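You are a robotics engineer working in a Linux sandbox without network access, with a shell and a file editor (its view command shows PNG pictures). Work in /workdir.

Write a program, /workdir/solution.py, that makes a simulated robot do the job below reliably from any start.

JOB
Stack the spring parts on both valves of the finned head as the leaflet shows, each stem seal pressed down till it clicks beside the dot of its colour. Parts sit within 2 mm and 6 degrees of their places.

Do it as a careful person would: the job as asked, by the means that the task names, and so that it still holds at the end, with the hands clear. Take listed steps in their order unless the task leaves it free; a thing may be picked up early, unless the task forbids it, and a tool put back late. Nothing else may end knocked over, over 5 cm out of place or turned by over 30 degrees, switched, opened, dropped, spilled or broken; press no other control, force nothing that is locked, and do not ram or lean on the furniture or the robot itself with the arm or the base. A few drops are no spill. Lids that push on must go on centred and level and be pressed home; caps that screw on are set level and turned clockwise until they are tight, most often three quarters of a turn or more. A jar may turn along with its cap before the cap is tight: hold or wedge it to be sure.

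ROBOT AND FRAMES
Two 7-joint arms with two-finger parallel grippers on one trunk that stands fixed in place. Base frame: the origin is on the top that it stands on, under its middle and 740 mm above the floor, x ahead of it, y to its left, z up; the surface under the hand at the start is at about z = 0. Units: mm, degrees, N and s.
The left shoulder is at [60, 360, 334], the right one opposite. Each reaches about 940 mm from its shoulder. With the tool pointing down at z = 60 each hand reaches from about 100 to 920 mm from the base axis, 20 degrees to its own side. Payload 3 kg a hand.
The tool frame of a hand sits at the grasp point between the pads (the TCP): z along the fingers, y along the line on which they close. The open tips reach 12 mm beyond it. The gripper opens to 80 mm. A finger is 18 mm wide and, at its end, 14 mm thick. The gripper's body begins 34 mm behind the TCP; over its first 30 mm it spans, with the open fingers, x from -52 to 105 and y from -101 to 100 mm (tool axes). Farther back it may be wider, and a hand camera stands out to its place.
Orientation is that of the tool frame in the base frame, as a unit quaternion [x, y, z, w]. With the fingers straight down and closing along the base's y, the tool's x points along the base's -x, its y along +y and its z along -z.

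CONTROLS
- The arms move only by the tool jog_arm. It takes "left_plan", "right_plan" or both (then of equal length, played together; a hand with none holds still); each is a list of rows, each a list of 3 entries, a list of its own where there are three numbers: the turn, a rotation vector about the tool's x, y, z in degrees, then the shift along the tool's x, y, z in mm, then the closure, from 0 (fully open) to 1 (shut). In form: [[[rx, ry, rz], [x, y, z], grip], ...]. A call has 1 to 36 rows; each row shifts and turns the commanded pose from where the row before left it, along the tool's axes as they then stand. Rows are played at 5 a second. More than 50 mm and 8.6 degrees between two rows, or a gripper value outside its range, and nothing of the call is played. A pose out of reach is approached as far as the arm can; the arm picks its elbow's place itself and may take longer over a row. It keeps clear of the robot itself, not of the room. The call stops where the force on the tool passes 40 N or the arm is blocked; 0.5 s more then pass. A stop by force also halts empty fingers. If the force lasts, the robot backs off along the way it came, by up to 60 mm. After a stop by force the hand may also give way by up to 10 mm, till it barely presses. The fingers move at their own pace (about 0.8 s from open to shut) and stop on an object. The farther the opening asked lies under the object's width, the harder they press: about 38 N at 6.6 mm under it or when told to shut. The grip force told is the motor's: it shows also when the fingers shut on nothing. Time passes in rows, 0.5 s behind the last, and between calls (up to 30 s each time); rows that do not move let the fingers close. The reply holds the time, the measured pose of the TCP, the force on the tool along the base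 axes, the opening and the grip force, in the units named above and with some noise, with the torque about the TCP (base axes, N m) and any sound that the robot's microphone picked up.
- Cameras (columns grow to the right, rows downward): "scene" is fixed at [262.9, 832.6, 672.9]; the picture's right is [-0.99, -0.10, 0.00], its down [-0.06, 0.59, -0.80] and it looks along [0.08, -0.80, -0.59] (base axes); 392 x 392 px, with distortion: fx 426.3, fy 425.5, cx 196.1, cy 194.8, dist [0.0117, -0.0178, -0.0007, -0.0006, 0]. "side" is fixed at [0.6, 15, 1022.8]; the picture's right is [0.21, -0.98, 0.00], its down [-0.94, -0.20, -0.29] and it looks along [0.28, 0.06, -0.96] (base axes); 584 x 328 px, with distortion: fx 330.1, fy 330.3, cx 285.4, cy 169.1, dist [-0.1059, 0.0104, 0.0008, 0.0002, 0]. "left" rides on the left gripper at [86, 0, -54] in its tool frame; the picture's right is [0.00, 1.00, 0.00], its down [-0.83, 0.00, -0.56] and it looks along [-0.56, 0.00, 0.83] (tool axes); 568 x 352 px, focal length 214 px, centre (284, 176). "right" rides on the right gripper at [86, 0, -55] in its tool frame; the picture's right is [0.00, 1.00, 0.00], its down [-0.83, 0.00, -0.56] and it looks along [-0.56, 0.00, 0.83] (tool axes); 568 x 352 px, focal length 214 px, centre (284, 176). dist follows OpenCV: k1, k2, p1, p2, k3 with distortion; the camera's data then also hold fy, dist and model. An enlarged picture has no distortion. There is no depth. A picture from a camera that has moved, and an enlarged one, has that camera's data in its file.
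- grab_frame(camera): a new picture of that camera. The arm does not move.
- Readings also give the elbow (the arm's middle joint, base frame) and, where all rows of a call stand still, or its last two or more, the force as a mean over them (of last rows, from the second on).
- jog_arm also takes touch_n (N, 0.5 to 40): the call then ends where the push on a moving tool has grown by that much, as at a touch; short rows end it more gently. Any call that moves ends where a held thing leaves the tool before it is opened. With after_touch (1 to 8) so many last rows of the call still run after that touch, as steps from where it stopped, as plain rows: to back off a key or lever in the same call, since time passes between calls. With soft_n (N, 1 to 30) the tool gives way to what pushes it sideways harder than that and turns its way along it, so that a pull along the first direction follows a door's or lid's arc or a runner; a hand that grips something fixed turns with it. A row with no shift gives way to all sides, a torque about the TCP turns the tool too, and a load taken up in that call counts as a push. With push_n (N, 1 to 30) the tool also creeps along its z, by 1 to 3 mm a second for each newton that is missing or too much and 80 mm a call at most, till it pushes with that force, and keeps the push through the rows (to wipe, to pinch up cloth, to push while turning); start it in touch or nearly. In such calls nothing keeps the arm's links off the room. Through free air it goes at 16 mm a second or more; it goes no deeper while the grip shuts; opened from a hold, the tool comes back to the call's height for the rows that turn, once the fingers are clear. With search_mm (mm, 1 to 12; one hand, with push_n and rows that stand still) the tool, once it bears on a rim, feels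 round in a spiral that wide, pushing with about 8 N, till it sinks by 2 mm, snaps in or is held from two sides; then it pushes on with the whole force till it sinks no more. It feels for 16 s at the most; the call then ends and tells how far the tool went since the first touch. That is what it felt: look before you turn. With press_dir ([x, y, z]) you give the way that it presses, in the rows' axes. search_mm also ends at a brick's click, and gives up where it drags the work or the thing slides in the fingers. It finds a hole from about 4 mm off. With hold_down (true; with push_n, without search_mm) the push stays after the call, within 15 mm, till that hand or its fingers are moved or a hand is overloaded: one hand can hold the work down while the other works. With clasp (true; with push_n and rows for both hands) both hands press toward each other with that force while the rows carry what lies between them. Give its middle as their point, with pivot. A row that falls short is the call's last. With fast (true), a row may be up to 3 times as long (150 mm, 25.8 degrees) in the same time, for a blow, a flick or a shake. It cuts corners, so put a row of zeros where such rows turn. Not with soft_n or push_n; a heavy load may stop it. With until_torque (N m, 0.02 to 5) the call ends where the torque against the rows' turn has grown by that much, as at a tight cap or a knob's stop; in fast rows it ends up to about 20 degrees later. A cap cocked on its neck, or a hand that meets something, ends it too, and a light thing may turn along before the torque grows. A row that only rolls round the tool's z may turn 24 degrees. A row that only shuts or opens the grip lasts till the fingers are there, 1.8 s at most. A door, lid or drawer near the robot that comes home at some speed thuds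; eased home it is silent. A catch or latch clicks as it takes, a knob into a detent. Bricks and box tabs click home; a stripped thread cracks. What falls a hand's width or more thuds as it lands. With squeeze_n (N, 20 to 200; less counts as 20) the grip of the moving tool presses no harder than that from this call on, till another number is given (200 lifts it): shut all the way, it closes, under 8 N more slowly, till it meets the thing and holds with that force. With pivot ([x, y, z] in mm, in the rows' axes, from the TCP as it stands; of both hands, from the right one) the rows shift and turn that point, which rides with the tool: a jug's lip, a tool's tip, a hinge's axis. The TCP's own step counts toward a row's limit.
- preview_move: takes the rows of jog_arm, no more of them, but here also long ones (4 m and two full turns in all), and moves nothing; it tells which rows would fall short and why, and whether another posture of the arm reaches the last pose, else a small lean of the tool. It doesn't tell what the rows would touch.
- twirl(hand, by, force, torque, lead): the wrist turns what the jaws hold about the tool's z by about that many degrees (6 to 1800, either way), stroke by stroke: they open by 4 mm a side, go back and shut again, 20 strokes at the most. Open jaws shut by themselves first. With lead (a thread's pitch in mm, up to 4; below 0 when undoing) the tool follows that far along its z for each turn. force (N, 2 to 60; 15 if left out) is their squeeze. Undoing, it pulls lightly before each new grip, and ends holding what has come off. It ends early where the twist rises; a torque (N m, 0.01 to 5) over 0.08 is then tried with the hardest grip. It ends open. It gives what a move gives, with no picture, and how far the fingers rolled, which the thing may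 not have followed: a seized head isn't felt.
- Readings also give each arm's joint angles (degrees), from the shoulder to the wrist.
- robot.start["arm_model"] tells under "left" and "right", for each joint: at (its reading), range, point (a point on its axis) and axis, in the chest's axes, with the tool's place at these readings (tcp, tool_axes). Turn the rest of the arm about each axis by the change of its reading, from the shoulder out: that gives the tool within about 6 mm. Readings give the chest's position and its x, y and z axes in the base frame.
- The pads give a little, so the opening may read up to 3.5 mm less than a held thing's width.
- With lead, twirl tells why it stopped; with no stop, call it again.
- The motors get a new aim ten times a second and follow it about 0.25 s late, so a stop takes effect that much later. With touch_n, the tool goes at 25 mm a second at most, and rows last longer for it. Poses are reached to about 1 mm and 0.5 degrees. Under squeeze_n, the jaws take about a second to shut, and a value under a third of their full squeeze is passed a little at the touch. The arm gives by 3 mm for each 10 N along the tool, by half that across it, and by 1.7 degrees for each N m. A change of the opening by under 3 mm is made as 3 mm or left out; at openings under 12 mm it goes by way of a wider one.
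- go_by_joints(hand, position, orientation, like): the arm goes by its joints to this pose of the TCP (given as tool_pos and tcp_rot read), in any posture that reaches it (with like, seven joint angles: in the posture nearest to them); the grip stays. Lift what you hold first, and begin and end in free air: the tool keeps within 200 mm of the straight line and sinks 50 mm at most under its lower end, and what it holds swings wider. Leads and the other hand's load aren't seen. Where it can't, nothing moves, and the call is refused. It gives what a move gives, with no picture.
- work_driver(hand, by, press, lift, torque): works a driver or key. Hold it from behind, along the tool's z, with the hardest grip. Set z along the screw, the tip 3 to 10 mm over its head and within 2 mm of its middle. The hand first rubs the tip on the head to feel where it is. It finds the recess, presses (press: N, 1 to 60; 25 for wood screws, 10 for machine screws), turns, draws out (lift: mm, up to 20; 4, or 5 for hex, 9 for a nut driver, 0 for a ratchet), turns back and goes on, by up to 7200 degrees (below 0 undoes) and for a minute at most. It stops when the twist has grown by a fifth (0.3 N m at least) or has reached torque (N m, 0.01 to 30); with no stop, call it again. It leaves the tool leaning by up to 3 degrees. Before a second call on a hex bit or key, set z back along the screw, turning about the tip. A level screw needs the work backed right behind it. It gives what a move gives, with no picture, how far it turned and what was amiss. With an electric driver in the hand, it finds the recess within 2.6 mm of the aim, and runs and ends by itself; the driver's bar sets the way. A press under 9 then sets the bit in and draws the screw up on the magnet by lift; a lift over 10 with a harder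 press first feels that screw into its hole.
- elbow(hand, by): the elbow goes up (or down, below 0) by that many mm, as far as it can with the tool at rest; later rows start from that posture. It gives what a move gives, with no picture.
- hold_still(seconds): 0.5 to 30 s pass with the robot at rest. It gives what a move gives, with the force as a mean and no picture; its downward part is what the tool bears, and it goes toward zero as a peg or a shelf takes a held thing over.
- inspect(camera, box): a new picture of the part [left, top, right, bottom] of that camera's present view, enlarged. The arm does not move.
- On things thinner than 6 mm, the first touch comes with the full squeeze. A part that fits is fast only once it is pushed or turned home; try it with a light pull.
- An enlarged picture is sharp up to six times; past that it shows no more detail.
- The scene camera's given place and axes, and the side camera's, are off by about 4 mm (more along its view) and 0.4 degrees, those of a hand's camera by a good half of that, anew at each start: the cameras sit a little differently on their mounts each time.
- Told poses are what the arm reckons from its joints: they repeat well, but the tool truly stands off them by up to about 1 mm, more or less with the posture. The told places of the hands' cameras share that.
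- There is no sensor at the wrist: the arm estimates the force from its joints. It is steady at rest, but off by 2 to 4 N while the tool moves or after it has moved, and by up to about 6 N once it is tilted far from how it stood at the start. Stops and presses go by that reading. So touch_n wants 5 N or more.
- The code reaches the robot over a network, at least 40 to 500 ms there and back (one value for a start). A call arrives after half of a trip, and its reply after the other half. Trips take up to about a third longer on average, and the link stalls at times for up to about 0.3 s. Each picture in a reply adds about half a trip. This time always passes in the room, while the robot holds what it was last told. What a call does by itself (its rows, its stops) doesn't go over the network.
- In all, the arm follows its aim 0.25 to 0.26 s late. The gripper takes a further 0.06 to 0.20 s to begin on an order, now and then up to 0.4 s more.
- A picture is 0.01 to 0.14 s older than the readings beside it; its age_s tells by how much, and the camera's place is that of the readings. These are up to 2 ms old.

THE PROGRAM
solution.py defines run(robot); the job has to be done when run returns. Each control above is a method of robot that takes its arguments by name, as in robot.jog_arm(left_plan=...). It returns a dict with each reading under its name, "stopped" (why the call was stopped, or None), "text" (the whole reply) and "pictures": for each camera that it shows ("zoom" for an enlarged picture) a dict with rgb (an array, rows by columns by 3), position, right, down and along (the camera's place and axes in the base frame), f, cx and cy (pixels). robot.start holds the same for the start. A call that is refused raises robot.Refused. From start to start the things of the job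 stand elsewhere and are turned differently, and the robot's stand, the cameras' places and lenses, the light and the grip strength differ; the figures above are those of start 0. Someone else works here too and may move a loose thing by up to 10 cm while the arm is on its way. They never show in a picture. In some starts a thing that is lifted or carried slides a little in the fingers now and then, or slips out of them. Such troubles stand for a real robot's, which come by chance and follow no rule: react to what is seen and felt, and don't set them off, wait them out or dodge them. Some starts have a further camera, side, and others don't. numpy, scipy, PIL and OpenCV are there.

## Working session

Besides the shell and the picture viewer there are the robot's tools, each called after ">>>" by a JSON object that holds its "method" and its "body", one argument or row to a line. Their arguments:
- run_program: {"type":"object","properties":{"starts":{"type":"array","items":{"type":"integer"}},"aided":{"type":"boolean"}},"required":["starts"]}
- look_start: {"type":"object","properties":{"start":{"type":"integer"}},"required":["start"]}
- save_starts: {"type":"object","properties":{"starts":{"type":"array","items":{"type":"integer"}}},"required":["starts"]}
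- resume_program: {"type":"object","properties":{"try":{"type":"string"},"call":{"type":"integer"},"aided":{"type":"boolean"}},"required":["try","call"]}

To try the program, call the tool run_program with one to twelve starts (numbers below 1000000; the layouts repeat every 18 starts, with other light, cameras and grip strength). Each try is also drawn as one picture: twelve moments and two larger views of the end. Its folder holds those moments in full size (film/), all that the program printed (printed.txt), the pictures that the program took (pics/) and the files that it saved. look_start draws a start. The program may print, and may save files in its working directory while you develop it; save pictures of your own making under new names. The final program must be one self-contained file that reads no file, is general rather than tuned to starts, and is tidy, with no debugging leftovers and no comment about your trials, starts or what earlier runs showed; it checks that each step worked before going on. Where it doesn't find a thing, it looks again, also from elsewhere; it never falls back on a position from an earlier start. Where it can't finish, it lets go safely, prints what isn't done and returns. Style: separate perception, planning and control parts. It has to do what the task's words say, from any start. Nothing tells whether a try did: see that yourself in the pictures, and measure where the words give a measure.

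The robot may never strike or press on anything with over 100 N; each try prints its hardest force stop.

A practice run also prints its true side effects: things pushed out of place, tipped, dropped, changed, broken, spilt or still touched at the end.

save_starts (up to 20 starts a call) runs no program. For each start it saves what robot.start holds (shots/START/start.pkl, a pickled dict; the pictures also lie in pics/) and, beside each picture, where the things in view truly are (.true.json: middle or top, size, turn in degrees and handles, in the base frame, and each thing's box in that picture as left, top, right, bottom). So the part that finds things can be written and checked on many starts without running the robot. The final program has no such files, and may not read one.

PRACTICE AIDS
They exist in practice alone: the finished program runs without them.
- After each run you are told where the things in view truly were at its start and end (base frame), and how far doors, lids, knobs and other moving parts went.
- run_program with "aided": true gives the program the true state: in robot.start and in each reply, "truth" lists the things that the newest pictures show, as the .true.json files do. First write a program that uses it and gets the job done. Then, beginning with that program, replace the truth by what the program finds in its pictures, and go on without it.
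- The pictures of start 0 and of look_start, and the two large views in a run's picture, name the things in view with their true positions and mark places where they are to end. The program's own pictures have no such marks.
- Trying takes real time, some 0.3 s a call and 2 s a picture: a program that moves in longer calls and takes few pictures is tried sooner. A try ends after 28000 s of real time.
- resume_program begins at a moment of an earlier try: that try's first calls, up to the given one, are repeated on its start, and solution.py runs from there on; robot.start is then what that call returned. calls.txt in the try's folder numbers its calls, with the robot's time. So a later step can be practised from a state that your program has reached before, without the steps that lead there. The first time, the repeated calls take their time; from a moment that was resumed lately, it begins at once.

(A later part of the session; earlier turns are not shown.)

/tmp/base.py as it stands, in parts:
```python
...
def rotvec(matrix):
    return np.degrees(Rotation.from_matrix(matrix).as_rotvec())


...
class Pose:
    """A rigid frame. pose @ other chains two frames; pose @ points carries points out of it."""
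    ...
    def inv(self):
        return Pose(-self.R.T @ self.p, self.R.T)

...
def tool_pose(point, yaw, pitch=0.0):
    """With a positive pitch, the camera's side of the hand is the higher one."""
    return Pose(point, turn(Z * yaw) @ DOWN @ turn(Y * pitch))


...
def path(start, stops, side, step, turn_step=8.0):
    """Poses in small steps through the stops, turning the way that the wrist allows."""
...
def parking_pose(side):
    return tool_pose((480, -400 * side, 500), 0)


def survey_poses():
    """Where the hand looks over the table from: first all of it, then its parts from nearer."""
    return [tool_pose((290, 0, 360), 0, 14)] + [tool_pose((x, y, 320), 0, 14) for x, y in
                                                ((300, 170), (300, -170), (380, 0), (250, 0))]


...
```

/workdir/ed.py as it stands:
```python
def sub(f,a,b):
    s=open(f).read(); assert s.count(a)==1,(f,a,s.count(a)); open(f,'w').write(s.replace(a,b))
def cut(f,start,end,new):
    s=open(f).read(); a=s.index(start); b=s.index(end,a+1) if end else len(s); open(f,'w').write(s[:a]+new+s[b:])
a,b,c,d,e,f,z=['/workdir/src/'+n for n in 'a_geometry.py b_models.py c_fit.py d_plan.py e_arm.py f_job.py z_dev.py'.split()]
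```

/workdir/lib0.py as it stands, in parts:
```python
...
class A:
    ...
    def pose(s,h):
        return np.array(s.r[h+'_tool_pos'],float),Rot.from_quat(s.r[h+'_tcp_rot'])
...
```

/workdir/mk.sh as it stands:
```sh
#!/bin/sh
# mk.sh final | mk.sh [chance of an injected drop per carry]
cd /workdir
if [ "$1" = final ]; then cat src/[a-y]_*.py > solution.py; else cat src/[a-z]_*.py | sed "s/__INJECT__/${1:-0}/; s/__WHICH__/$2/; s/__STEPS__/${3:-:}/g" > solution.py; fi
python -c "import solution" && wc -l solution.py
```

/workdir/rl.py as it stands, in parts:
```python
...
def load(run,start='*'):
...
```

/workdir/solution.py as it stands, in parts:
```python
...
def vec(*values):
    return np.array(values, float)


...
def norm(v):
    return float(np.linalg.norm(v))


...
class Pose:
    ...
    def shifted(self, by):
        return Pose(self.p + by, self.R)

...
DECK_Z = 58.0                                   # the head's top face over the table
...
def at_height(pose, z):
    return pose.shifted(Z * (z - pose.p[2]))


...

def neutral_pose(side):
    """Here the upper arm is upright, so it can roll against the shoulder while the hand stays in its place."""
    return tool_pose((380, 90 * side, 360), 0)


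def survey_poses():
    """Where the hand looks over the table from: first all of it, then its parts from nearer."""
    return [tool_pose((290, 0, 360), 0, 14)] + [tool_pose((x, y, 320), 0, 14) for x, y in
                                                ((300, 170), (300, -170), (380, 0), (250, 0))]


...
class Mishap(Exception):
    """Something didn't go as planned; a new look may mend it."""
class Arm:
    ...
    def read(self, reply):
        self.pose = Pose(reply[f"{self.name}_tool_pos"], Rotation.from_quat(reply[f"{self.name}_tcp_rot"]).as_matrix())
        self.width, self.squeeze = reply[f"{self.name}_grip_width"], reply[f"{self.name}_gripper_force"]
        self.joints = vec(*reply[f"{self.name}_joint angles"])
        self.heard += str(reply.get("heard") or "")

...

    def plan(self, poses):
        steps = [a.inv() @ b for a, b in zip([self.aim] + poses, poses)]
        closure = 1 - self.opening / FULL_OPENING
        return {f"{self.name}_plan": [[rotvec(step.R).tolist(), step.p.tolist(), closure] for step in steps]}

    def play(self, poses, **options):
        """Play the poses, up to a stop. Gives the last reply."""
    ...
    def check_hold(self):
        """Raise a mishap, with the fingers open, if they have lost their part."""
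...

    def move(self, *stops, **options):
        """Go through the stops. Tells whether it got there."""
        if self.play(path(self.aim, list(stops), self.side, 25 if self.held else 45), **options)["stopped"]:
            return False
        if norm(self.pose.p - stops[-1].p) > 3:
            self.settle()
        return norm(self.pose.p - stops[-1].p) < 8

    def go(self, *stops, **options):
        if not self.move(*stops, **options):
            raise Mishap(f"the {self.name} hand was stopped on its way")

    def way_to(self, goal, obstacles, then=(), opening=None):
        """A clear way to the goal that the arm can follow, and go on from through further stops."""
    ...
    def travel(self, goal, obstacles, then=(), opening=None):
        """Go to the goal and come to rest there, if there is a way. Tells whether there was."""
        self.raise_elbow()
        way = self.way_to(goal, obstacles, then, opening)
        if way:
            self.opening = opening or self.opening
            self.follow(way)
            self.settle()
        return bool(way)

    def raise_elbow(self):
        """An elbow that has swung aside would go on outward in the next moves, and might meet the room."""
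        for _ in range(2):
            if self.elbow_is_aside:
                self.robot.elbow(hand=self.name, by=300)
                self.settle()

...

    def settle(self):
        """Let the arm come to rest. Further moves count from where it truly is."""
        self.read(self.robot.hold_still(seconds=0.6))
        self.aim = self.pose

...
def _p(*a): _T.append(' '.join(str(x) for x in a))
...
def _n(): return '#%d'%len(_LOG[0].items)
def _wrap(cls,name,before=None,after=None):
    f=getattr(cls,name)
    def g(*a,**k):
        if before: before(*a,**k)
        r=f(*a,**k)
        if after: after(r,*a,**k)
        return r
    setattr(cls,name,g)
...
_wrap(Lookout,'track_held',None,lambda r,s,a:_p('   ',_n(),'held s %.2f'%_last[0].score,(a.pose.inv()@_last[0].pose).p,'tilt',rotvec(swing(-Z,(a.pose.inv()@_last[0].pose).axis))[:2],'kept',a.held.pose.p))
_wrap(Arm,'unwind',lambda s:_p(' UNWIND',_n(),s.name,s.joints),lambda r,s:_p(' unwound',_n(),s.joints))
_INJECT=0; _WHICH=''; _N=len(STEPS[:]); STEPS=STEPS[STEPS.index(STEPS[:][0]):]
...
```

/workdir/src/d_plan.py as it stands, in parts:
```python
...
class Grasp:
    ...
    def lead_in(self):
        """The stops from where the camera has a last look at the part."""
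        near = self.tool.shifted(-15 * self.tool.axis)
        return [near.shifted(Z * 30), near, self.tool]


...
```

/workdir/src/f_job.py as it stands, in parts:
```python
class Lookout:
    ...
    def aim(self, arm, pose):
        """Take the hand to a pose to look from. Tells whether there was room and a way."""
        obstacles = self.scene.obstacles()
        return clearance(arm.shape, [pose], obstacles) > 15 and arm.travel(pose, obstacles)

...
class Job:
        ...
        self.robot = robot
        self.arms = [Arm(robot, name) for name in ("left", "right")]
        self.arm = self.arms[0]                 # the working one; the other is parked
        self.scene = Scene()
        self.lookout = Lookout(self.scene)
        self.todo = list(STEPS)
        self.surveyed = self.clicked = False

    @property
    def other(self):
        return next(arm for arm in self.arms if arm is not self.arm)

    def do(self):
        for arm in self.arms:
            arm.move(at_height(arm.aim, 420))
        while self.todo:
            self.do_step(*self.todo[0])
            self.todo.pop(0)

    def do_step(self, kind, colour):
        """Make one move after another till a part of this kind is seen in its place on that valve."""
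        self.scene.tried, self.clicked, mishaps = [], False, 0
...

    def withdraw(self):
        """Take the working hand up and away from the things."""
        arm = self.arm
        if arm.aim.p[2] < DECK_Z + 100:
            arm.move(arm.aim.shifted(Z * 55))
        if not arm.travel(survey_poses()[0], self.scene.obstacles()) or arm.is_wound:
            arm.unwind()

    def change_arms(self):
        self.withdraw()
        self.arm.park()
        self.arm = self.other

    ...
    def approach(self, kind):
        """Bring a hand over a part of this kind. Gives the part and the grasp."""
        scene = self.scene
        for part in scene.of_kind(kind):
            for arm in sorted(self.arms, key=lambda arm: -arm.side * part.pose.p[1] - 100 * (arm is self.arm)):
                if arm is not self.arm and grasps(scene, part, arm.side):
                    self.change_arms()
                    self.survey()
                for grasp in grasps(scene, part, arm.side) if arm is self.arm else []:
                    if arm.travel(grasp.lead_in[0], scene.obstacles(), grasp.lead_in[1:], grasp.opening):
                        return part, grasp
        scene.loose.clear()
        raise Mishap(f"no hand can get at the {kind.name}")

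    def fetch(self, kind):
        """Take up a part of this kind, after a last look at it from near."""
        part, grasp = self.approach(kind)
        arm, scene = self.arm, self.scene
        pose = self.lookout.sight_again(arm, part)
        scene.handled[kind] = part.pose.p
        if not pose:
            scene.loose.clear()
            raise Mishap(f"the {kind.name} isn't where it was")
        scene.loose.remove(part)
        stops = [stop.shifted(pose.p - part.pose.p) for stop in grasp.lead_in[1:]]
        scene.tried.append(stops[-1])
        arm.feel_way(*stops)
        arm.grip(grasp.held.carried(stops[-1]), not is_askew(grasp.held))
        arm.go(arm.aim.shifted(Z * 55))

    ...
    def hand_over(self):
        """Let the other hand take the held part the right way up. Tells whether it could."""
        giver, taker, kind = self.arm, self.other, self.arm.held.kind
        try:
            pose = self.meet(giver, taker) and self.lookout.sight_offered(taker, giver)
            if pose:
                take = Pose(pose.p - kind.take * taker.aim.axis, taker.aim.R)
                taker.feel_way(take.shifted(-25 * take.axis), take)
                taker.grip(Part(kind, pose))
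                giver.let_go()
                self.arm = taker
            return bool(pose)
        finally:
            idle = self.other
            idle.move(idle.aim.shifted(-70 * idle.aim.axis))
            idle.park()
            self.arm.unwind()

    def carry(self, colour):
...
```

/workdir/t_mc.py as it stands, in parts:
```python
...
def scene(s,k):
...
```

View /tmp/a.png

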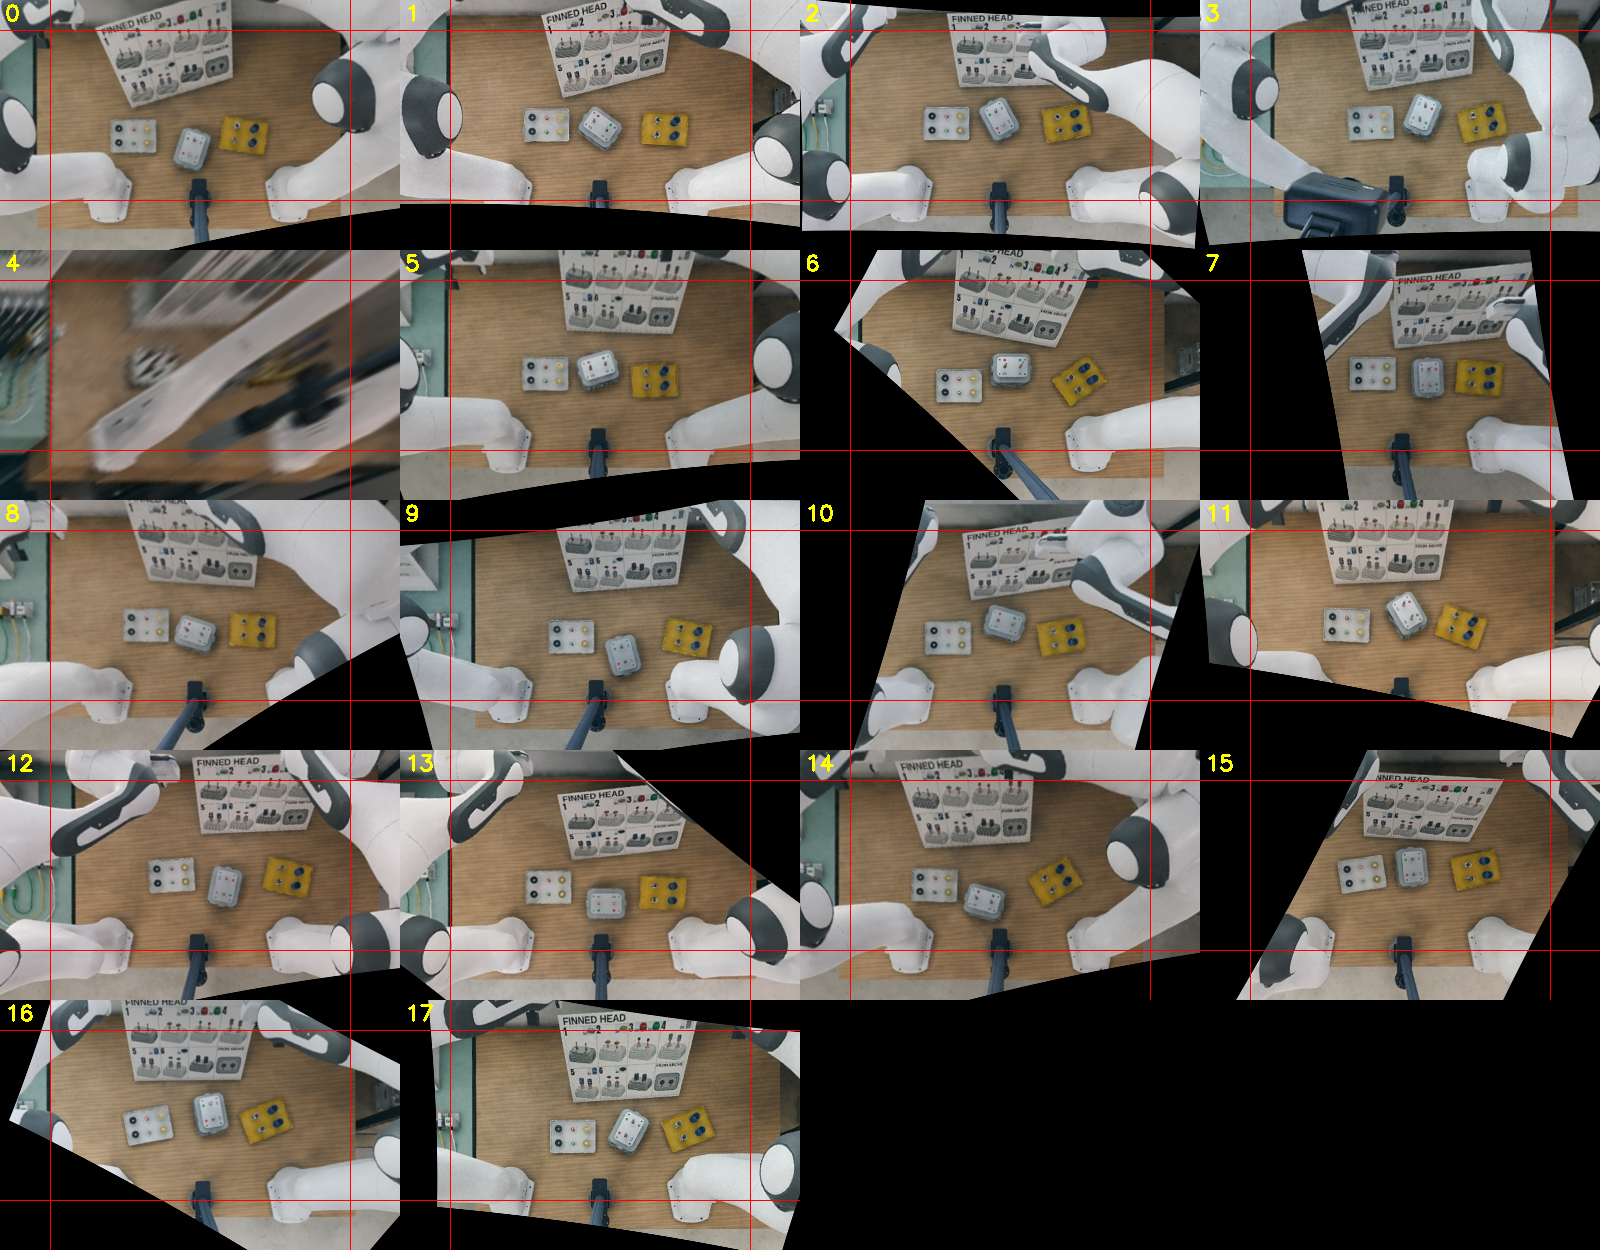

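```bash
cd /workdir && cat src/[a-d]_*.py > /tmp/base.py; cat > /tmp/t.py <<'E'

np.set_printoptions(suppress=True,precision=0,linewidth=200)
def run(robot):
    h='right'; side=1
    st={}
    def show(tag,r):
        st['pose']=Pose(r[h+'_tool_pos'],Rotation.from_quat(r[h+'_tcp_rot']).as_matrix())
        print(tag,r['time'],np.round(r[h+'_tool_pos'],1).tolist(),np.array(r[h+'_joint angles']),np.array(r[h+'_elbow']),r.get('stopped'))
        return r
    def move(*stops):
        poses=path(st['pose'],list(stops),side,45)
        steps=[a.inv()@b for a,b in zip([st['pose']]+poses,poses)]
        robot.jog_arm(**{h+'_plan':[[rotvec(s.R).tolist(),s.p.tolist(),0.5] for s in steps]})
        return show('move',robot.hold_still(seconds=0.6))
    def joints(goal,like):
        try: show('joints',robot.go_by_joints(hand=h,position=goal.p.tolist(),orientation=Rotation.from_matrix(goal.R).as_quat().tolist(),like=like))
        except robot.Refused as e: print('refused',e)
    show('start',robot.hold_still(seconds=0.5))
    N=neutral_pose(side)
    joints(N,[55,0,0,115,0,65,55])
    joints(survey_poses()[0],[27,10,4,115,0,55,33])
    move(N)
    joints(survey_poses()[0],[-90,22,143,132,0,73,60])
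    move(N)
    joints(survey_poses()[0],[27,10,4,115,0,55,33])
    joints(N,[-79,0,134,115,0,65,55])
    joints(N,[27,10,4,115,0,55,33])
    joints(N,[-79,0,134,115,0,65,55])
    move(tool_pose((330,250,360),0))
    move(N)
E
cat /tmp/base.py /tmp/t.py > solution.py
```

```text
(no output)
```

>>> {"method": "resume_program", "body": {
  "try": "041_start135",
  "call": 229
}}

```text
start 135: the program ran to its end; ended at 296 s after 16 calls; force stops 1, the hardest at 40 N; side effects: none; picture: runs/042_start135/film.png
truly, at the start (base frame, mm): finned head middle [171.0, -98.0, 54.0], turned -166.0 degrees; spring seat middle [222.0, 55.0, 16.0], turned -90.0 degrees; inner spring middle [225.0, -312.0, 23.0], turned -101.0 degrees; outer spring middle [212.0, -381.0, 25.0], turned -101.0 degrees; spring retainer middle [222.0, 165.0, 16.0], turned -90.0 degrees; spring seat middle [278.0, 55.0, 16.0], turned -90.0 degrees; inner spring middle [280.0, -323.0, 23.0], turned -101.0 degrees; outer spring middle [267.0, -392.0, 25.0], turned -101.0 degrees; spring retainer middle [278.0, 165.0, 16.0], turned -90.0 degrees; red stem seal middle [278.0, 110.0, 11.0], turned -90.0 degrees; spring leaflet middle [541.0, -98.0, 133.0], turned -86.0 degrees; seal tray middle [250.0, 110.0, 9.0], turned -90.0 degrees; spring tray middle [246.0, -352.0, 8.0], turned -101.0 degrees
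truly, at the end (base frame, mm): finned head middle [171.0, -98.0, 54.0], turned -166.0 degrees; spring seat middle [143.0, -106.0, 61.0], turned -150.0 degrees; inner spring middle [225.0, -312.0, 23.0], turned -101.0 degrees; outer spring middle [212.0, -381.0, 25.0], turned -101.0 degrees; spring retainer middle [222.0, 165.0, 16.0], turned -90.0 degrees; spring seat middle [199.0, -91.0, 61.0], turned -74.0 degrees; inner spring middle [280.0, -323.0, 23.0], turned -101.0 degrees; outer spring middle [267.0, -392.0, 25.0], turned -101.0 degrees; spring retainer middle [278.0, 165.0, 16.0], turned -90.0 degrees; green stem seal middle [199.0, -91.0, 71.0], turned -90.0 degrees; red stem seal middle [143.0, -106.0, 71.0], turned -91.0 degrees; spring leaflet middle [541.0, -98.0, 133.0], turned -86.0 degrees; seal tray middle [250.0, 110.0, 9.0], turned -90.0 degrees
start 266.5 [380.2, 89.9, 359.0] [-79.   0. 134. 115.  -0.  66.  55.] [ 108. -295.  650.] None
joints 271.0 [380.0, 89.9, 359.6] [-79.   0. 134. 115.  -0.  66.  55.] [ 108. -295.  650.] None
refused it found no way there; nothing moved
move 273.5 [379.9, 89.8, 360.6] [-79.   1. 134. 115.  -0.  65.  55.] [ 109. -297.  651.] None
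joints 274.9 [290.0, -0.0, 360.0] [-83.  23. 140. 132.  -2.  73.  62.] [ 120. -418.  650.] None
move 277.2 [379.3, 90.7, 359.8] [-78.   0. 133. 114.   0.  66.  54.] [ 108. -294.  650.] None
joints 281.8 [290.6, 0.4, 360.3] [ 52. -17.   1. 132.  12.  74.  48.] [  50. -370.  660.] None
joints 286.1 [379.7, 89.7, 360.2] [-58.   1. 112. 115.  -1.  66.  55.] [ 110. -296.  650.] None
joints 289.8 [380.1, 90.3, 359.6] [-69.   0. 124. 115.  -1.  66.  55.] [ 109. -295.  650.] None
joints 290.7 [380.1, 90.3, 359.6] [-69.   0. 124. 115.  -1.  66.  55.] [ 109. -295.  650.] None
move 293.2 [329.3, 249.8, 360.8] [-78. -27. 135.  86.  20.  75.  55.] [  77. -158.  590.] None
move 295.8 [380.3, 90.2, 359.7] [-71.   1. 126. 115.  -1.  65.  55.] [ 109. -297.  651.] None
```

```bash
cd /workdir && cat > js.py <<'E'
import sys,pickle,glob,numpy as np
np.set_printoptions(suppress=True,precision=0,linewidth=200)
d=glob.glob(f'/workdir/runs/{int(sys.argv[1]):03d}_start{sys.argv[2]}')[0]; h=sys.argv[3]
it=pickle.load(open(d+'/log.pkl','rb'))
last=None
for i,(n,k,r,_) in enumerate(it,1):
    if h+'_elbow' in r:
        J=np.array(r[h+'_joint angles'])
        if last is None or np.abs(J-last)[:3].max()>12:
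            print(i,n[:5],np.array(r[h+'_tool_pos']),J,np.array(r[h+'_elbow'])); last=J
E
python js.py 39 135 right; echo; python js.py 41 135 right; echo; python js.py 41 135 left
```

```text
1 jog_a [ 498. -299.  367.] [  3. -20.   5. 134.   2.  66.   6.] [  30. -355.  659.]
39 jog_a [291.  -1. 360.] [ 10. -22.  39. 131.  24.  78.  37.] [  -8. -319.  651.]
47 jog_a [172. -98. 316.] [ 26. -61.  36. 161.  32.  76.  37.] [-181. -424.  545.]
51 jog_a [172. -98. 316.] [  66.  -50.    1.  163.    1.   66. -109.] [ -17. -531.  601.]
55 jog_a [172. -98. 162.] [  32.  -36.   47.  174.   42.   40. -136.] [ -89. -382.  624.]
59 jog_a [171. -98. 162.] [ 22. -44.  60. 172.  54.  48. -69.] [-142. -364.  591.]
63 jog_a [172. -97. 162.] [ 13. -58.  71. 170.  66.  61.  23.] [-204. -340.  525.]
67 jog_a [291.  -2. 360.] [-17. -37.  58. 129.  38.  88.  25.] [ -67. -247.  613.]
87 jog_a [222.  56. 132.] [-29. -29. 103. 144.  49.  40. -11.] [ -51. -207.  600.]
88 jog_a [223.  55.  68.] [-44. -35. 121. 142.  61.  34. -18.] [ -47. -160.  569.]
98 jog_a [ 144. -105.  129.] [ 20. -46.  74. 174.  68.  48.  44.] [-165. -359.  571.]
102 jog_a [ 144. -106.   87.] [  8. -44.  91. 172.  83.  44.  35.] [-169. -309.  561.]
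107 jog_a [ 143. -106.  158.] [ 22. -59.  70. 174.  67.  61.  44.] [-207. -386.  520.]
112 jog_a [279.  55. 129.] [-36. -48. 101. 138.  64.  54.  49.] [ -90. -152.  536.]
113 jog_a [279.  55.  68.] [-46. -46. 115. 137.  69.  45.  46.] [ -61. -127.  528.]
123 jog_a [199. -92. 129.] [  4. -38.  76. 168.  63.  42.  50.] [-124. -293.  595.]
127 jog_a [200. -92.  87.] [-11. -29.  93. 167.  71.  31.  45.] [ -78. -249.  608.]
132 jog_a [199. -92. 158.] [  8. -45.  69. 168.  59.  51.  52.] [-153. -314.  577.]
137 jog_a [280. 110. 130.] [-45. -41. 110. 130.  54.  49.  59.] [ -48. -143.  553.]
141 jog_a [278. 110.  22.] [-58. -50. 128. 126.  67.  40.  52.] [-32. -94. 499.]
151 jog_a [ 143. -106.  133.] [ 19. -53.  76. 174.  72.  55.  56.] [-194. -365.  539.]
165 jog_a [ 142. -105.   93.] [ 10. -46.  89. 172.  82.  47.  51.] [-176. -317.  556.]
168 jog_a [ 143. -106.  158.] [ 21. -60.  71. 174.  68.  63.  58.] [-211. -382.  514.]
173 jog_a [223. 111. 130.] [-34. -43. 106. 133.  58.  50.  62.] [ -87. -165.  551.]
174 jog_a [222. 110.  64.] [-48. -40. 124. 132.  59.  38.  61.] [ -48. -136.  546.]
186 jog_a [200. -91. 133.] [ 11. -30.  66. 170.  52.  35.  58.] [ -81. -311.  624.]
195 jog_a [199. -92.  78.] [-16.  -9.  91. 170.  42.  13.  64.] [  36. -267.  646.]
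197 jog_a [199. -93. 162.] [ 16. -38.  60. 170.  50.  44.  59.] [-116. -337.  608.]
203 jog_a [291.  -1. 360.] [  6. -23.  42. 131.  25.  79.  36.] [ -13. -312.  649.]
205 jog_a [ 480. -400.  500.] [-11. -24.   4. 119.   2.  85.  -7.] [   6. -343.  656.]
392 jog_a [289.  -0. 359.] [  8. -23.  40. 131.  24.  79.  38.] [ -10. -317.  650.]
402 jog_a [221. 166. 132.] [ 34.  23.  38. 126. -23.  38. 119.] [ 184. -214.  599.]
403 jog_a [221. 165.  70.] [ 46.  29.  25. 126. -24.  30. 119.] [ 186. -177.  574.]
408 jog_a [222. 164.  25.] [ 62.  33.  10. 125. -14.  23. 113.] [ 161. -142.  555.]
413 jog_a [ 143. -106.  133.] [ 20. -52.  75. 174.  70.  54.  58.] [-189. -366.  545.]
427 jog_a [187. -20. 149.] [ -5. -55.  84. 156.  70.  61.  52.] [-186. -256.  522.]
431 jog_a [290.  -1. 361.] [-15. -36.  57. 130.  37.  86.  26.] [ -66. -254.  616.]
441 jog_a [279. 165. 133.] [-50. -47. 113. 119.  56.  55.  62.] [ -47. -118.  525.]
445 jog_a [278. 165.  29.] [-63. -50. 132. 117.  60.  42.  60.] [-13. -85. 493.]
452 jog_a [199. -92. 132.] [ 11. -31.  67. 170.  54.  36.  57.] [ -86. -310.  622.]
465 jog_a [198. -93. 212.] [ 18. -50.  53. 168.  45.  57.  60.] [-158. -363.  577.]
467 jog_a [289.  -0. 360.] [  7. -23.  41. 131.  25.  79.  37.] [ -14. -315.  649.]

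1 jog_a [ 498. -299.  367.] [  3. -20.   5. 134.   2.  66.   6.] [  30. -355.  659.]
39 jog_a [290.   1. 360.] [ 17. -20.  33. 131.  22.  77.  40.] [   3. -331.  654.]
47 jog_a [172. -98. 316.] [ 31. -58.  32. 162.  29.  74.  41.] [-162. -442.  559.]
50 elbow [172. -98. 317.] [ 54. -51.  12. 163.  11.  68.  58.] [ -68. -505.  597.]
53 jog_a [172. -98. 317.] [ 94. -55. -25. 162. -22.  71. -89.] [ 112. -571.  578.]
57 jog_a [171. -98. 162.] [102. -36. -47. 174. -42.  40. -80.] [ 147. -483.  624.]
81 jog_a [290.   1. 360.] [118. -34. -57. 131. -16.  76.  73.] [ 187. -450.  621.]
83 elbow [290.   0. 359.] [ 86. -20. -30. 132.   2.  73.  57.] [  99. -403.  655.]
103 jog_a [223.  54. 131.] [ 93.   5. -23. 148.   5.  28.  20.] [  88. -254.  642.]
107 jog_a [222.  55.  27.] [ 87.  24. -14. 145.  23.  13.   7.] [  91. -160.  590.]
115 jog_a [ 144. -104.  129.] [ 20. -48.  75. 174.  70.  50.  43.] [-175. -358.  561.]
119 jog_a [ 144. -106.   87.] [  8. -42.  91. 172.  82.  43.  35.] [-163. -308.  567.]
124 jog_a [ 143. -106.  158.] [ 22. -57.  69. 174.  66.  60.  44.] [-201. -384.  529.]
133 jog_a [279.  55. 130.] [-36. -47. 101. 138.  63.  53.  50.] [ -87. -153.  540.]
134 jog_a [279.  55.  69.] [-46. -46. 115. 137.  68.  44.  47.] [ -60. -127.  529.]
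143 elbow [278.  55.  79.] [-89. -18. 154. 142.  20.  22.  79.] [  93. -190.  611.]
146 jog_a [201. -92. 130.] [-84.  19. 137. 172. -32.  26.  98.] [ 120. -402.  652.]
150 jog_a [200. -92.  86.] [-75.   5. 131. 172. -22.  11.  93.] [ 113. -318.  654.]
155 jog_a [200. -92. 158.] [-85.  28. 138. 172. -34.  35. 101.] [ 123. -449.  642.]
160 jog_a [277. 111. 129.] [-70. -20. 137. 133.  24.  35.  78.] [  57. -185.  610.]
164 jog_a [278. 111.  22.] [-77. -37. 147. 128.  46.  27.  64.] [  49. -111.  545.]
173 jog_a [ 144. -105.  133.] [ 20. -49.  74. 174.  69.  51.  58.] [-177. -363.  559.]
182 jog_a [ 143. -106.   86.] [  8. -43.  91. 172.  83.  43.  50.] [-167. -309.  563.]
185 jog_a [ 144. -106.  157.] [ 21. -61.  71. 174.  69.  62.  58.] [-213. -382.  512.]
195 jog_a [303. 111. 130.] [-46. -48. 107. 127.  61.  55.  53.] [ -58. -123.  525.]
196 jog_a [222. 110.  63.] [-48. -41. 124. 132.  60.  39.  60.] [ -52. -136.  543.]
207 elbow [223. 110.  74.] [-80. -23. 154. 136.  24.  25.  84.] [  62. -167.  597.]
210 jog_a [200. -92. 133.] [-83.  21. 135. 172. -33.  27. 114.] [ 125. -410.  650.]
217 jog_a [199. -92.  84.] [-70.   5. 126. 172. -19.  11. 106.] [ 115. -316.  653.]
220 jog_a [199. -92. 159.] [-85.  28. 138. 172. -33.  35. 115.] [ 124. -451.  641.]
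225 jog_a [290.  -0. 360.] [-64.  33. 125. 132. -14.  75.  71.] [ 178. -448.  625.]
227 elbow [290.  -0. 360.] [-87.  22. 143. 132.  -1.  73.  60.] [ 112. -414.  652.]
229 jog_a [381.  90. 359.] [-79.   0. 134. 114.  -0.  66.  55.] [ 108. -293.  650.]
232 jog_a [405. -34. 394.] [-86.  22. 135. 125. -16.  71.  57.] [ 123. -420.  649.]
233 jog_a [ 430. -156.  429.] [-96.  37. 136. 129. -25.  81.  51.] [ 102. -509.  622.]
234 elbow [ 430. -156.  429.] [-120.   28.  154.  130.  -12.   76.   40.] [  50. -451.  647.]
237 elbow [ 455. -276.  465.] [-132.   33.  152.  127.  -15.   83.   26.] [  16. -468.  639.]
239 jog_a [ 480. -402.  500.] [-127.   36.  138.  118.  -23.   91.   16.] [  20. -503.  625.]
408 elbow [ 481. -400.  499.] [-156.   27.  157.  119.  -10.   86.    4.] [   4. -420.  650.]
411 jog_a [290.  -1. 361.] [-84.  23. 141. 132.  -2.  73.  61.] [ 117. -417.  650.]
413 jog_a [380.  90. 359.] [-80.   0. 134. 115.  -0.  66.  55.] [ 108. -295.  650.]
417 jog_a [290.  -0. 359.] [-81.  24. 139. 133.  -4.  72.  62.] [ 125. -424.  648.]
424 jog_a [223. 164. 132.] [-68. -23. 141. 126.  24.  38.  86.] [  39. -170.  599.]
428 jog_a [222. 165.  28.] [-70. -39. 146. 122.  44.  31.  73.] [  17. -106.  535.]
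437 jog_a [ 144. -105.  133.] [ 20. -51.  75. 174.  70.  53.  56.] [-185. -362.  550.]
455 jog_a [279. 165. 131.] [-50. -46. 114. 119.  55.  54.  62.] [ -44. -119.  528.]
459 jog_a [278. 165.  28.] [-62. -51. 131. 117.  61.  42.  59.] [-14. -84. 491.]
465 elbow [278. 165.  81.] [-89. -29. 158. 122.  20.  32.  84.] [  89. -139.  573.]
468 jog_a [200. -92. 134.] [-82.  22. 134. 172. -35.  28. 116.] [ 128. -414.  649.]
481 jog_a [199. -92. 213.] [-86.  41. 142. 170. -33.  49. 116.] [ 124. -515.  614.]
482 elbow [198. -92. 213.] [-98.  37. 157. 170. -20.  45. 107.] [  73. -491.  633.]
485 jog_a [290.   1. 360.] [-76.  26. 134. 132.  -6.  73.  64.] [ 138. -427.  644.]
487 jog_a [380.  90. 360.] [-71.   0. 126. 114.   0.  66.  54.] [ 108. -294.  650.]

1 jog_a [557.  48. 420.] [ 27.   4.   5. 100.  -0.  76.  32.] [151. 305. 643.]
5 jog_a [289.  -0. 360.] [ 36. -18.  15. 132.  16.  75.  45.] [ 30. 355. 659.]
13 jog_a [170. -96. 317.] [ 42. -14.  33. 134.   9.  59.  69.] [ 21. 334. 657.]
17 jog_a [170. -96. 317.] [  60.  -13.   16.  135.    4.   58. -102.] [ 44. 342. 660.]
21 jog_a [170. -98. 162.] [ 58.   4.  18. 143.  -2.  34. -97.] [ 91. 262. 644.]
33 jog_a [288.   1. 360.] [ 59. -18.  -6. 132.  10.  73.  50.] [ 58. 380. 660.]
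35 jog_a [352. 134. 407.] [ 52. -30. -14. 136.  -1.  81.  40.] [ 19. 444. 647.]
37 jog_a [479. 401. 499.] [ 41. -32. -35. 118. -17.  89.  11.] [ 10. 466. 639.]
241 jog_a [290.  -2. 360.] [ 59. -17.  -6. 132.  10.  74.  50.] [ 60. 376. 660.]
253 jog_a [ 224. -311.  131.] [74. 38.  2. 93. -2. 49. 48.] [128. 108. 530.]
264 jog_a [ 144. -104.  146.] [ 65.   6.  14. 143.  -2.  31.   6.] [ 89. 248. 640.]
278 jog_a [ 280. -322.  130.] [66. 43.  8. 85. -6. 52.  0.] [162. 103. 508.]
289 jog_a [200. -91. 148.] [ 54.   6.  18. 143.  -4.  32. -30.] [105. 254. 640.]
329 jog_a [ 214. -380.  131.] [ 54.  55.  34.  73. -24.  57. -63.] [201.  92. 458.]
344 jog_a [ 141. -104.  151.] [ 56.   4.  24. 147. -16.  23.  49.] [ 88. 260. 643.]
363 jog_a [ 267. -392.  133.] [ 53.  65.  41.  56. -39.  70.  13.] [205.  77. 410.]
378 jog_a [198. -92. 152.] [ -6.  26.  76. 140. -41.  41. -18.] [226. 297. 608.]
385 jog_a [200. -91.  92.] [  7.  32.  60. 139. -51.  36. -11.] [250. 264. 582.]
387 jog_a [199. -90. 157.] [ -8.  24.  78. 141. -39.  40. -19.] [216. 299. 615.]
391 jog_a [200. -90. 213.] [-23.  25.  95. 140. -34.  48. -22.] [207. 333. 624.]
392 elbow [199. -90. 212.] [-33.   9. 106. 141. -13.  42. -37.] [126. 309. 650.]
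395 jog_a [290.   0. 361.] [-75.  26. 133. 132.  -6.  74.  65.] [140. 429. 643.]
397 jog_a [380. -90. 360.] [-68.   0. 122. 114.  -0.  66.  54.] [108. 294. 650.]
400 jog_a [404.  33. 395.] [-77.  26. 128. 125. -21.  73.  61.] [145. 436. 640.]
401 jog_a [430. 154. 430.] [-88.  41. 132. 128. -29.  84.  55.] [125. 524. 609.]
402 elbow [430. 154. 430.] [-116.   29.  151.  129.  -14.   77.   41.] [ 57. 457. 646.]
405 elbow [454. 278. 464.] [-139.   31.  157.  127.  -12.   82.   23.] [  7. 450. 644.]
407 jog_a [480. 400. 499.] [-131.   35.  140.  118.  -21.   90.   15.] [ 16. 493. 629.]
```

```bash
cd /workdir && cat src/[a-d]_*.py > /tmp/base.py; cat > /tmp/t.py <<'E'

np.set_printoptions(suppress=True,precision=0,linewidth=200)
def run(robot):
    r=robot.hold_still(seconds=0.5)
    h='right' if abs(r['right_tool_pos'][1])<200 else 'left'; side=1 if h=='right' else -1
    st={}
    def show(tag,r):
        st['pose']=Pose(r[h+'_tool_pos'],Rotation.from_quat(r[h+'_tcp_rot']).as_matrix()); st['e']=r[h+'_elbow']
        print(tag,r['time'],np.round(r[h+'_tool_pos'],1).tolist(),np.array(r[h+'_joint angles']),np.array(r[h+'_elbow']),r.get('stopped'))
        return r
    def move(*stops):
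        poses=path(st['pose'],list(stops),side,45)
        steps=[a.inv()@b for a,b in zip([st['pose']]+poses,poses)]
        robot.jog_arm(**{h+'_plan':[[rotvec(s.R).tolist(),s.p.tolist(),0.5] for s in steps]})
        return show('move',robot.hold_still(seconds=0.6))
    def elbow(by): show('elbow %d'%by,robot.elbow(hand=h,by=by))
    show('start',r)
    if st['e'][2]>590: elbow(570-st['e'][2])
    move(tool_pose((300,260*side,230),0))
    elbow(300); elbow(300)
    move(survey_poses()[0])
    move(parking_pose(side))
E
cat /tmp/base.py /tmp/t.py > solution.py
```

```text
(no output)
```

>>> {"method": "resume_program", "body": {
  "try": "041_start135",
  "call": 228
}}

```text
start 135: the program ran to its end; ended at 280 s after 10 calls; force stops 1, the hardest at 40 N; side effects: none; picture: runs/043_start135/film.png
truly, at the start (base frame, mm): finned head middle [171.0, -98.0, 54.0], turned -166.0 degrees; spring seat middle [222.0, 55.0, 16.0], turned -90.0 degrees; inner spring middle [225.0, -312.0, 23.0], turned -101.0 degrees; outer spring middle [212.0, -381.0, 25.0], turned -101.0 degrees; spring retainer middle [222.0, 165.0, 16.0], turned -90.0 degrees; spring seat middle [278.0, 55.0, 16.0], turned -90.0 degrees; inner spring middle [280.0, -323.0, 23.0], turned -101.0 degrees; outer spring middle [267.0, -392.0, 25.0], turned -101.0 degrees; spring retainer middle [278.0, 165.0, 16.0], turned -90.0 degrees; red stem seal middle [278.0, 110.0, 11.0], turned -90.0 degrees; spring leaflet middle [541.0, -98.0, 133.0], turned -86.0 degrees; seal tray middle [250.0, 110.0, 9.0], turned -90.0 degrees; spring tray middle [246.0, -352.0, 8.0], turned -101.0 degrees
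truly, at the end (base frame, mm): finned head middle [171.0, -98.0, 54.0], turned -166.0 degrees; spring seat middle [143.0, -106.0, 61.0], turned -150.0 degrees; inner spring middle [225.0, -312.0, 23.0], turned -101.0 degrees; outer spring middle [212.0, -381.0, 25.0], turned -101.0 degrees; spring retainer middle [222.0, 165.0, 16.0], turned -90.0 degrees; spring seat middle [199.0, -91.0, 61.0], turned -74.0 degrees; inner spring middle [280.0, -323.0, 23.0], turned -101.0 degrees; outer spring middle [267.0, -392.0, 25.0], turned -101.0 degrees; spring retainer middle [278.0, 165.0, 16.0], turned -90.0 degrees; green stem seal middle [199.0, -91.0, 71.0], turned -90.0 degrees
start 265.3 [290.2, -0.3, 360.0] [-87.  22. 143. 132.  -1.  73.  60.] [ 113. -414.  652.] None
elbow -82 267.0 [290.2, -0.3, 359.8] [-50.  48. 117. 130. -28.  81.  84.] [ 251. -472.  574.] None
move 270.1 [300.5, 260.1, 229.5] [ 19.  45.  63.  95. -43.  67.  94.] [ 273. -208.  530.] None
elbow 300 271.7 [300.6, 260.1, 229.6] [ 43.  29.  30.  98. -16.  58.  79.] [ 190. -182.  575.] None
elbow 300 272.8 [300.7, 260.1, 229.5] [55. 27. 15. 98. -8. 57. 74.] [ 163. -172.  580.] None
move 275.9 [290.0, -0.1, 360.3] [ 41. -17.  11. 132.  14.  75.  46.] [  37. -360.  660.] None
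move 279.8 [478.2, -400.4, 501.2] [ 23. -27. -22. 119. -10.  87.   4.] [   2. -419.  650.] None
```

>>> {"method": "resume_program", "body": {
  "try": "039_start135",
  "call": 358
}}

```text
start 135: the program ran to its end; ended at 411 s after 9 calls; force stops 0; side effects: none; picture: runs/044_start135/film.png
truly, at the start (base frame, mm): finned head middle [171.0, -98.0, 54.0], turned -166.0 degrees; spring seat middle [222.0, 55.0, 16.0], turned -90.0 degrees; inner spring middle [225.0, -312.0, 23.0], turned -101.0 degrees; outer spring middle [212.0, -381.0, 25.0], turned -101.0 degrees; spring retainer middle [222.0, 165.0, 16.0], turned -90.0 degrees; spring seat middle [278.0, 55.0, 16.0], turned -90.0 degrees; inner spring middle [280.0, -323.0, 23.0], turned -101.0 degrees; outer spring middle [267.0, -392.0, 25.0], turned -101.0 degrees; spring retainer middle [278.0, 165.0, 16.0], turned -90.0 degrees; red stem seal middle [278.0, 110.0, 11.0], turned -90.0 degrees; spring leaflet middle [541.0, -98.0, 133.0], turned -86.0 degrees; seal tray middle [250.0, 110.0, 9.0], turned -90.0 degrees; spring tray middle [246.0, -352.0, 8.0], turned -101.0 degrees
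truly, at the end (base frame, mm): finned head middle [171.0, -99.0, 54.0], turned -165.0 degrees; spring seat middle [143.0, -107.0, 61.0], turned -150.0 degrees; inner spring middle [142.0, -106.0, 81.0], turned -148.0 degrees; outer spring middle [142.0, -107.0, 81.0], turned 3.0 degrees; spring retainer middle [222.0, 165.0, 16.0], turned -90.0 degrees; spring seat middle [199.0, -92.0, 61.0], turned -90.0 degrees; inner spring middle [199.0, -92.0, 81.0], turned -101.0 degrees; outer spring middle [199.0, -92.0, 81.0], turned -56.0 degrees; spring retainer middle [278.0, 165.0, 16.0], turned -90.0 degrees
start 397.8 [289.9, -0.1, 360.3] [-44.  56. 115. 129. -35.  85.  90.] [287. 475. 539.] None
move 400.9 [299.9, -260.6, 229.9] [ 16.  52.  70.  94. -51.  72.  97.] [294. 213. 507.] None
elbow 300 402.5 [299.5, -260.6, 229.8] [ 42.  30.  32.  97. -18.  58.  80.] [194. 183. 574.] None
elbow 300 403.7 [299.4, -260.5, 229.4] [ 53.  27.  18.  98. -10.  57.  75.] [168. 173. 579.] None
move 406.8 [289.8, -0.0, 359.5] [ 38. -18.  14. 132.  16.  75.  45.] [ 32. 357. 659.] None
move 410.8 [479.2, 400.1, 501.4] [ 20. -26. -20. 119.  -9.  87.   3.] [  3. 411. 652.] None
```

```bash
cd /workdir && python - <<'E'
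from ed import *
cut(d,'def neutral_pose(side):','def survey_poses():','''def across_pose(side):
    """So far across the table that the upper arm leans forward, wherever the elbow is."""
    return tool_pose((300, 260 * side, 230), 0)


''')
sub(e,'''        self.joints = vec(*reply[f"{self.name}_joint angles"])
''','''        self.joints, self.elbow = vec(*reply[f"{self.name}_joint angles"]), reply[f"{self.name}_elbow"]
''')
cut(e,'''    @property
    def is_wound''','    def plan(self, poses):','''    @property
    def is_wound(self):
        """Whether the upper arm has rolled half round, as it may when the elbow swings about the shoulder."""
        return abs(self.joints[2]) > 90

''')
cut(e,'    def move(self, *stops, **options):','    def go(self','''    def move(self, *stops, **options):
        """Go through the stops. Tells whether it got there."""
        for _ in range(3 if len(stops) == 1 else 1):        # it falls short while the elbow is slow to give way
            if self.play(path(self.aim, list(stops), self.side, 25 if self.held else 45), **options)["stopped"]:
                return False
            if norm(self.pose.p - stops[-1].p) > 3:
                self.settle()
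            if norm(self.pose.p - stops[-1].p) < 8:
                return True
        return False

''')
sub(e,'''        self.raise_elbow()
        way = self.way_to(''','''        self.tuck_elbow(goal)
        way = self.way_to(''')
cut(e,'    def raise_elbow(self):','    def settle(self):','''    def shift_elbow(self, by):
        self.robot.elbow(hand=self.name, by=by)
        self.settle()

    def tuck_elbow(self, goal):
        """Raise an elbow that leans outward before the hand goes outward too: it might meet the room there."""
        if goal.p[1] * self.side < -120 and np.prod(np.sin(np.radians(self.joints[1:3]))) > 0.35:
            self.shift_elbow(300)

    def unwind(self, obstacles):
        """Roll the upper arm back: reach across with the elbow held outward, raise the elbow there, and return."""
        start = self.aim
        if self.elbow[2] > 590:
            self.shift_elbow(570 - self.elbow[2])
        if self.travel(across_pose(self.side), obstacles):
            for _ in range(2):
                self.shift_elbow(300)
            self.travel(start, obstacles)

    def escape(self, goal):
        """Get out of a posture from which no rows lead on: rise, and go by the joints to a pose high in free air."""
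        self.move(at_height(self.aim, goal.p[2]))
        self.robot.go_by_joints(hand=self.name, position=goal.p.tolist(), like=self.first_joints.tolist(),
                                orientation=Rotation.from_matrix(goal.R).as_quat().tolist())
        self.settle()
        self.check_hold()
        if norm(self.pose.p - goal.p) > 20:
            raise Mishap(f"the {self.name} arm is stuck")

    def park(self):
        """Take the hand out of the other one's way, in stages, unless it is there."""
        goal = parking_pose(self.side)
        if norm(self.pose.p - goal.p) > 20:
            for stop in path(self.aim, [goal], self.side, 160, 45):
                self.tuck_elbow(stop)
                self.go(stop)

''')
cut(f,'    def withdraw(self):','    def change_arms(self):','''    def withdraw(self):
        """Take the working hand up and away from the things, and its arm into a plain posture."""
        arm, obstacles, goal = self.arm, self.scene.obstacles(), survey_poses()[0]
        if arm.aim.p[2] < DECK_Z + 100:
            arm.move(arm.aim.shifted(Z * 55))
        if not arm.travel(goal, obstacles):
            arm.escape(goal)
        if arm.is_wound:
            arm.unwind(obstacles)

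''')
sub(f,"            self.arm.unwind()\n","            self.withdraw()\n")
sub(z,"""_wrap(Arm,'unwind',lambda s:_p(' UNWIND',_n(),s.name,s.joints),lambda r,s:_p(' unwound',_n(),s.joints))""","""_wrap(Arm,'unwind',lambda s,o:_p(' UNWIND',_n(),s.name,s.joints),lambda r,s,o:_p(' unwound',_n(),s.joints))
_wrap(Arm,'escape',lambda s,o:_p(' ESCAPE',_n(),s.name,s.joints),lambda r,s,o:_p(' escaped',_n(),s.joints))""")
E
./mk.sh; awk 'length>120' solution.py | head -3 | cut -c1-100; sed -n '/def hand_over/,/def carry/p' src/f_job.py
```

```text
2040 solution.py
                    _p('    #%d'%len(s.items),h,o,r[h+'_tool_pos'],'F',r[h+'_contact_force'],'w',r[h
    _p('  ',_n(),'fit' if len(views)==1 else 'PIN',kind.name,'OK' if r else 'no','s %.2f t %.2f'%(f.
    if isinstance(a[0],Tray): _p('  ',_n(),'tray s %.2f'%f.score,f.pose.p,'%.1f'%bearing(f.pose.R[:,
    def hand_over(self):
        """Let the other hand take the held part the right way up. Tells whether it could."""
        giver, taker, kind = self.arm, self.other, self.arm.held.kind
        try:
            pose = self.meet(giver, taker) and self.lookout.sight_offered(taker, giver)
            if pose:
                take = Pose(pose.p - kind.take * taker.aim.axis, taker.aim.R)
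                taker.feel_way(take.shifted(-25 * take.axis), take)
                taker.grip(Part(kind, pose))
                giver.let_go()
                self.arm = taker
            return bool(pose)
        finally:
            idle = self.other
            idle.move(idle.aim.shifted(-70 * idle.aim.axis))
            idle.park()
            self.withdraw()

    def carry(self, colour):
```

```bash
cd /workdir && python - <<'E'
from ed import *
sub(f,'''                    if arm.travel(grasp.lead_in[0], scene.obstacles(), grasp.lead_in[1:], grasp.opening):
                        return part, grasp
''','''                    scene.tried.append(grasp.tool)
                    if arm.travel(grasp.lead_in[0], scene.obstacles(), grasp.lead_in[1:], grasp.opening):
                        return part, grasp
                    scene.tried.pop()
''')
sub(f,'''        scene.tried.append(stops[-1])
''','')
E
./mk.sh
```

```text
2041 solution.py
```

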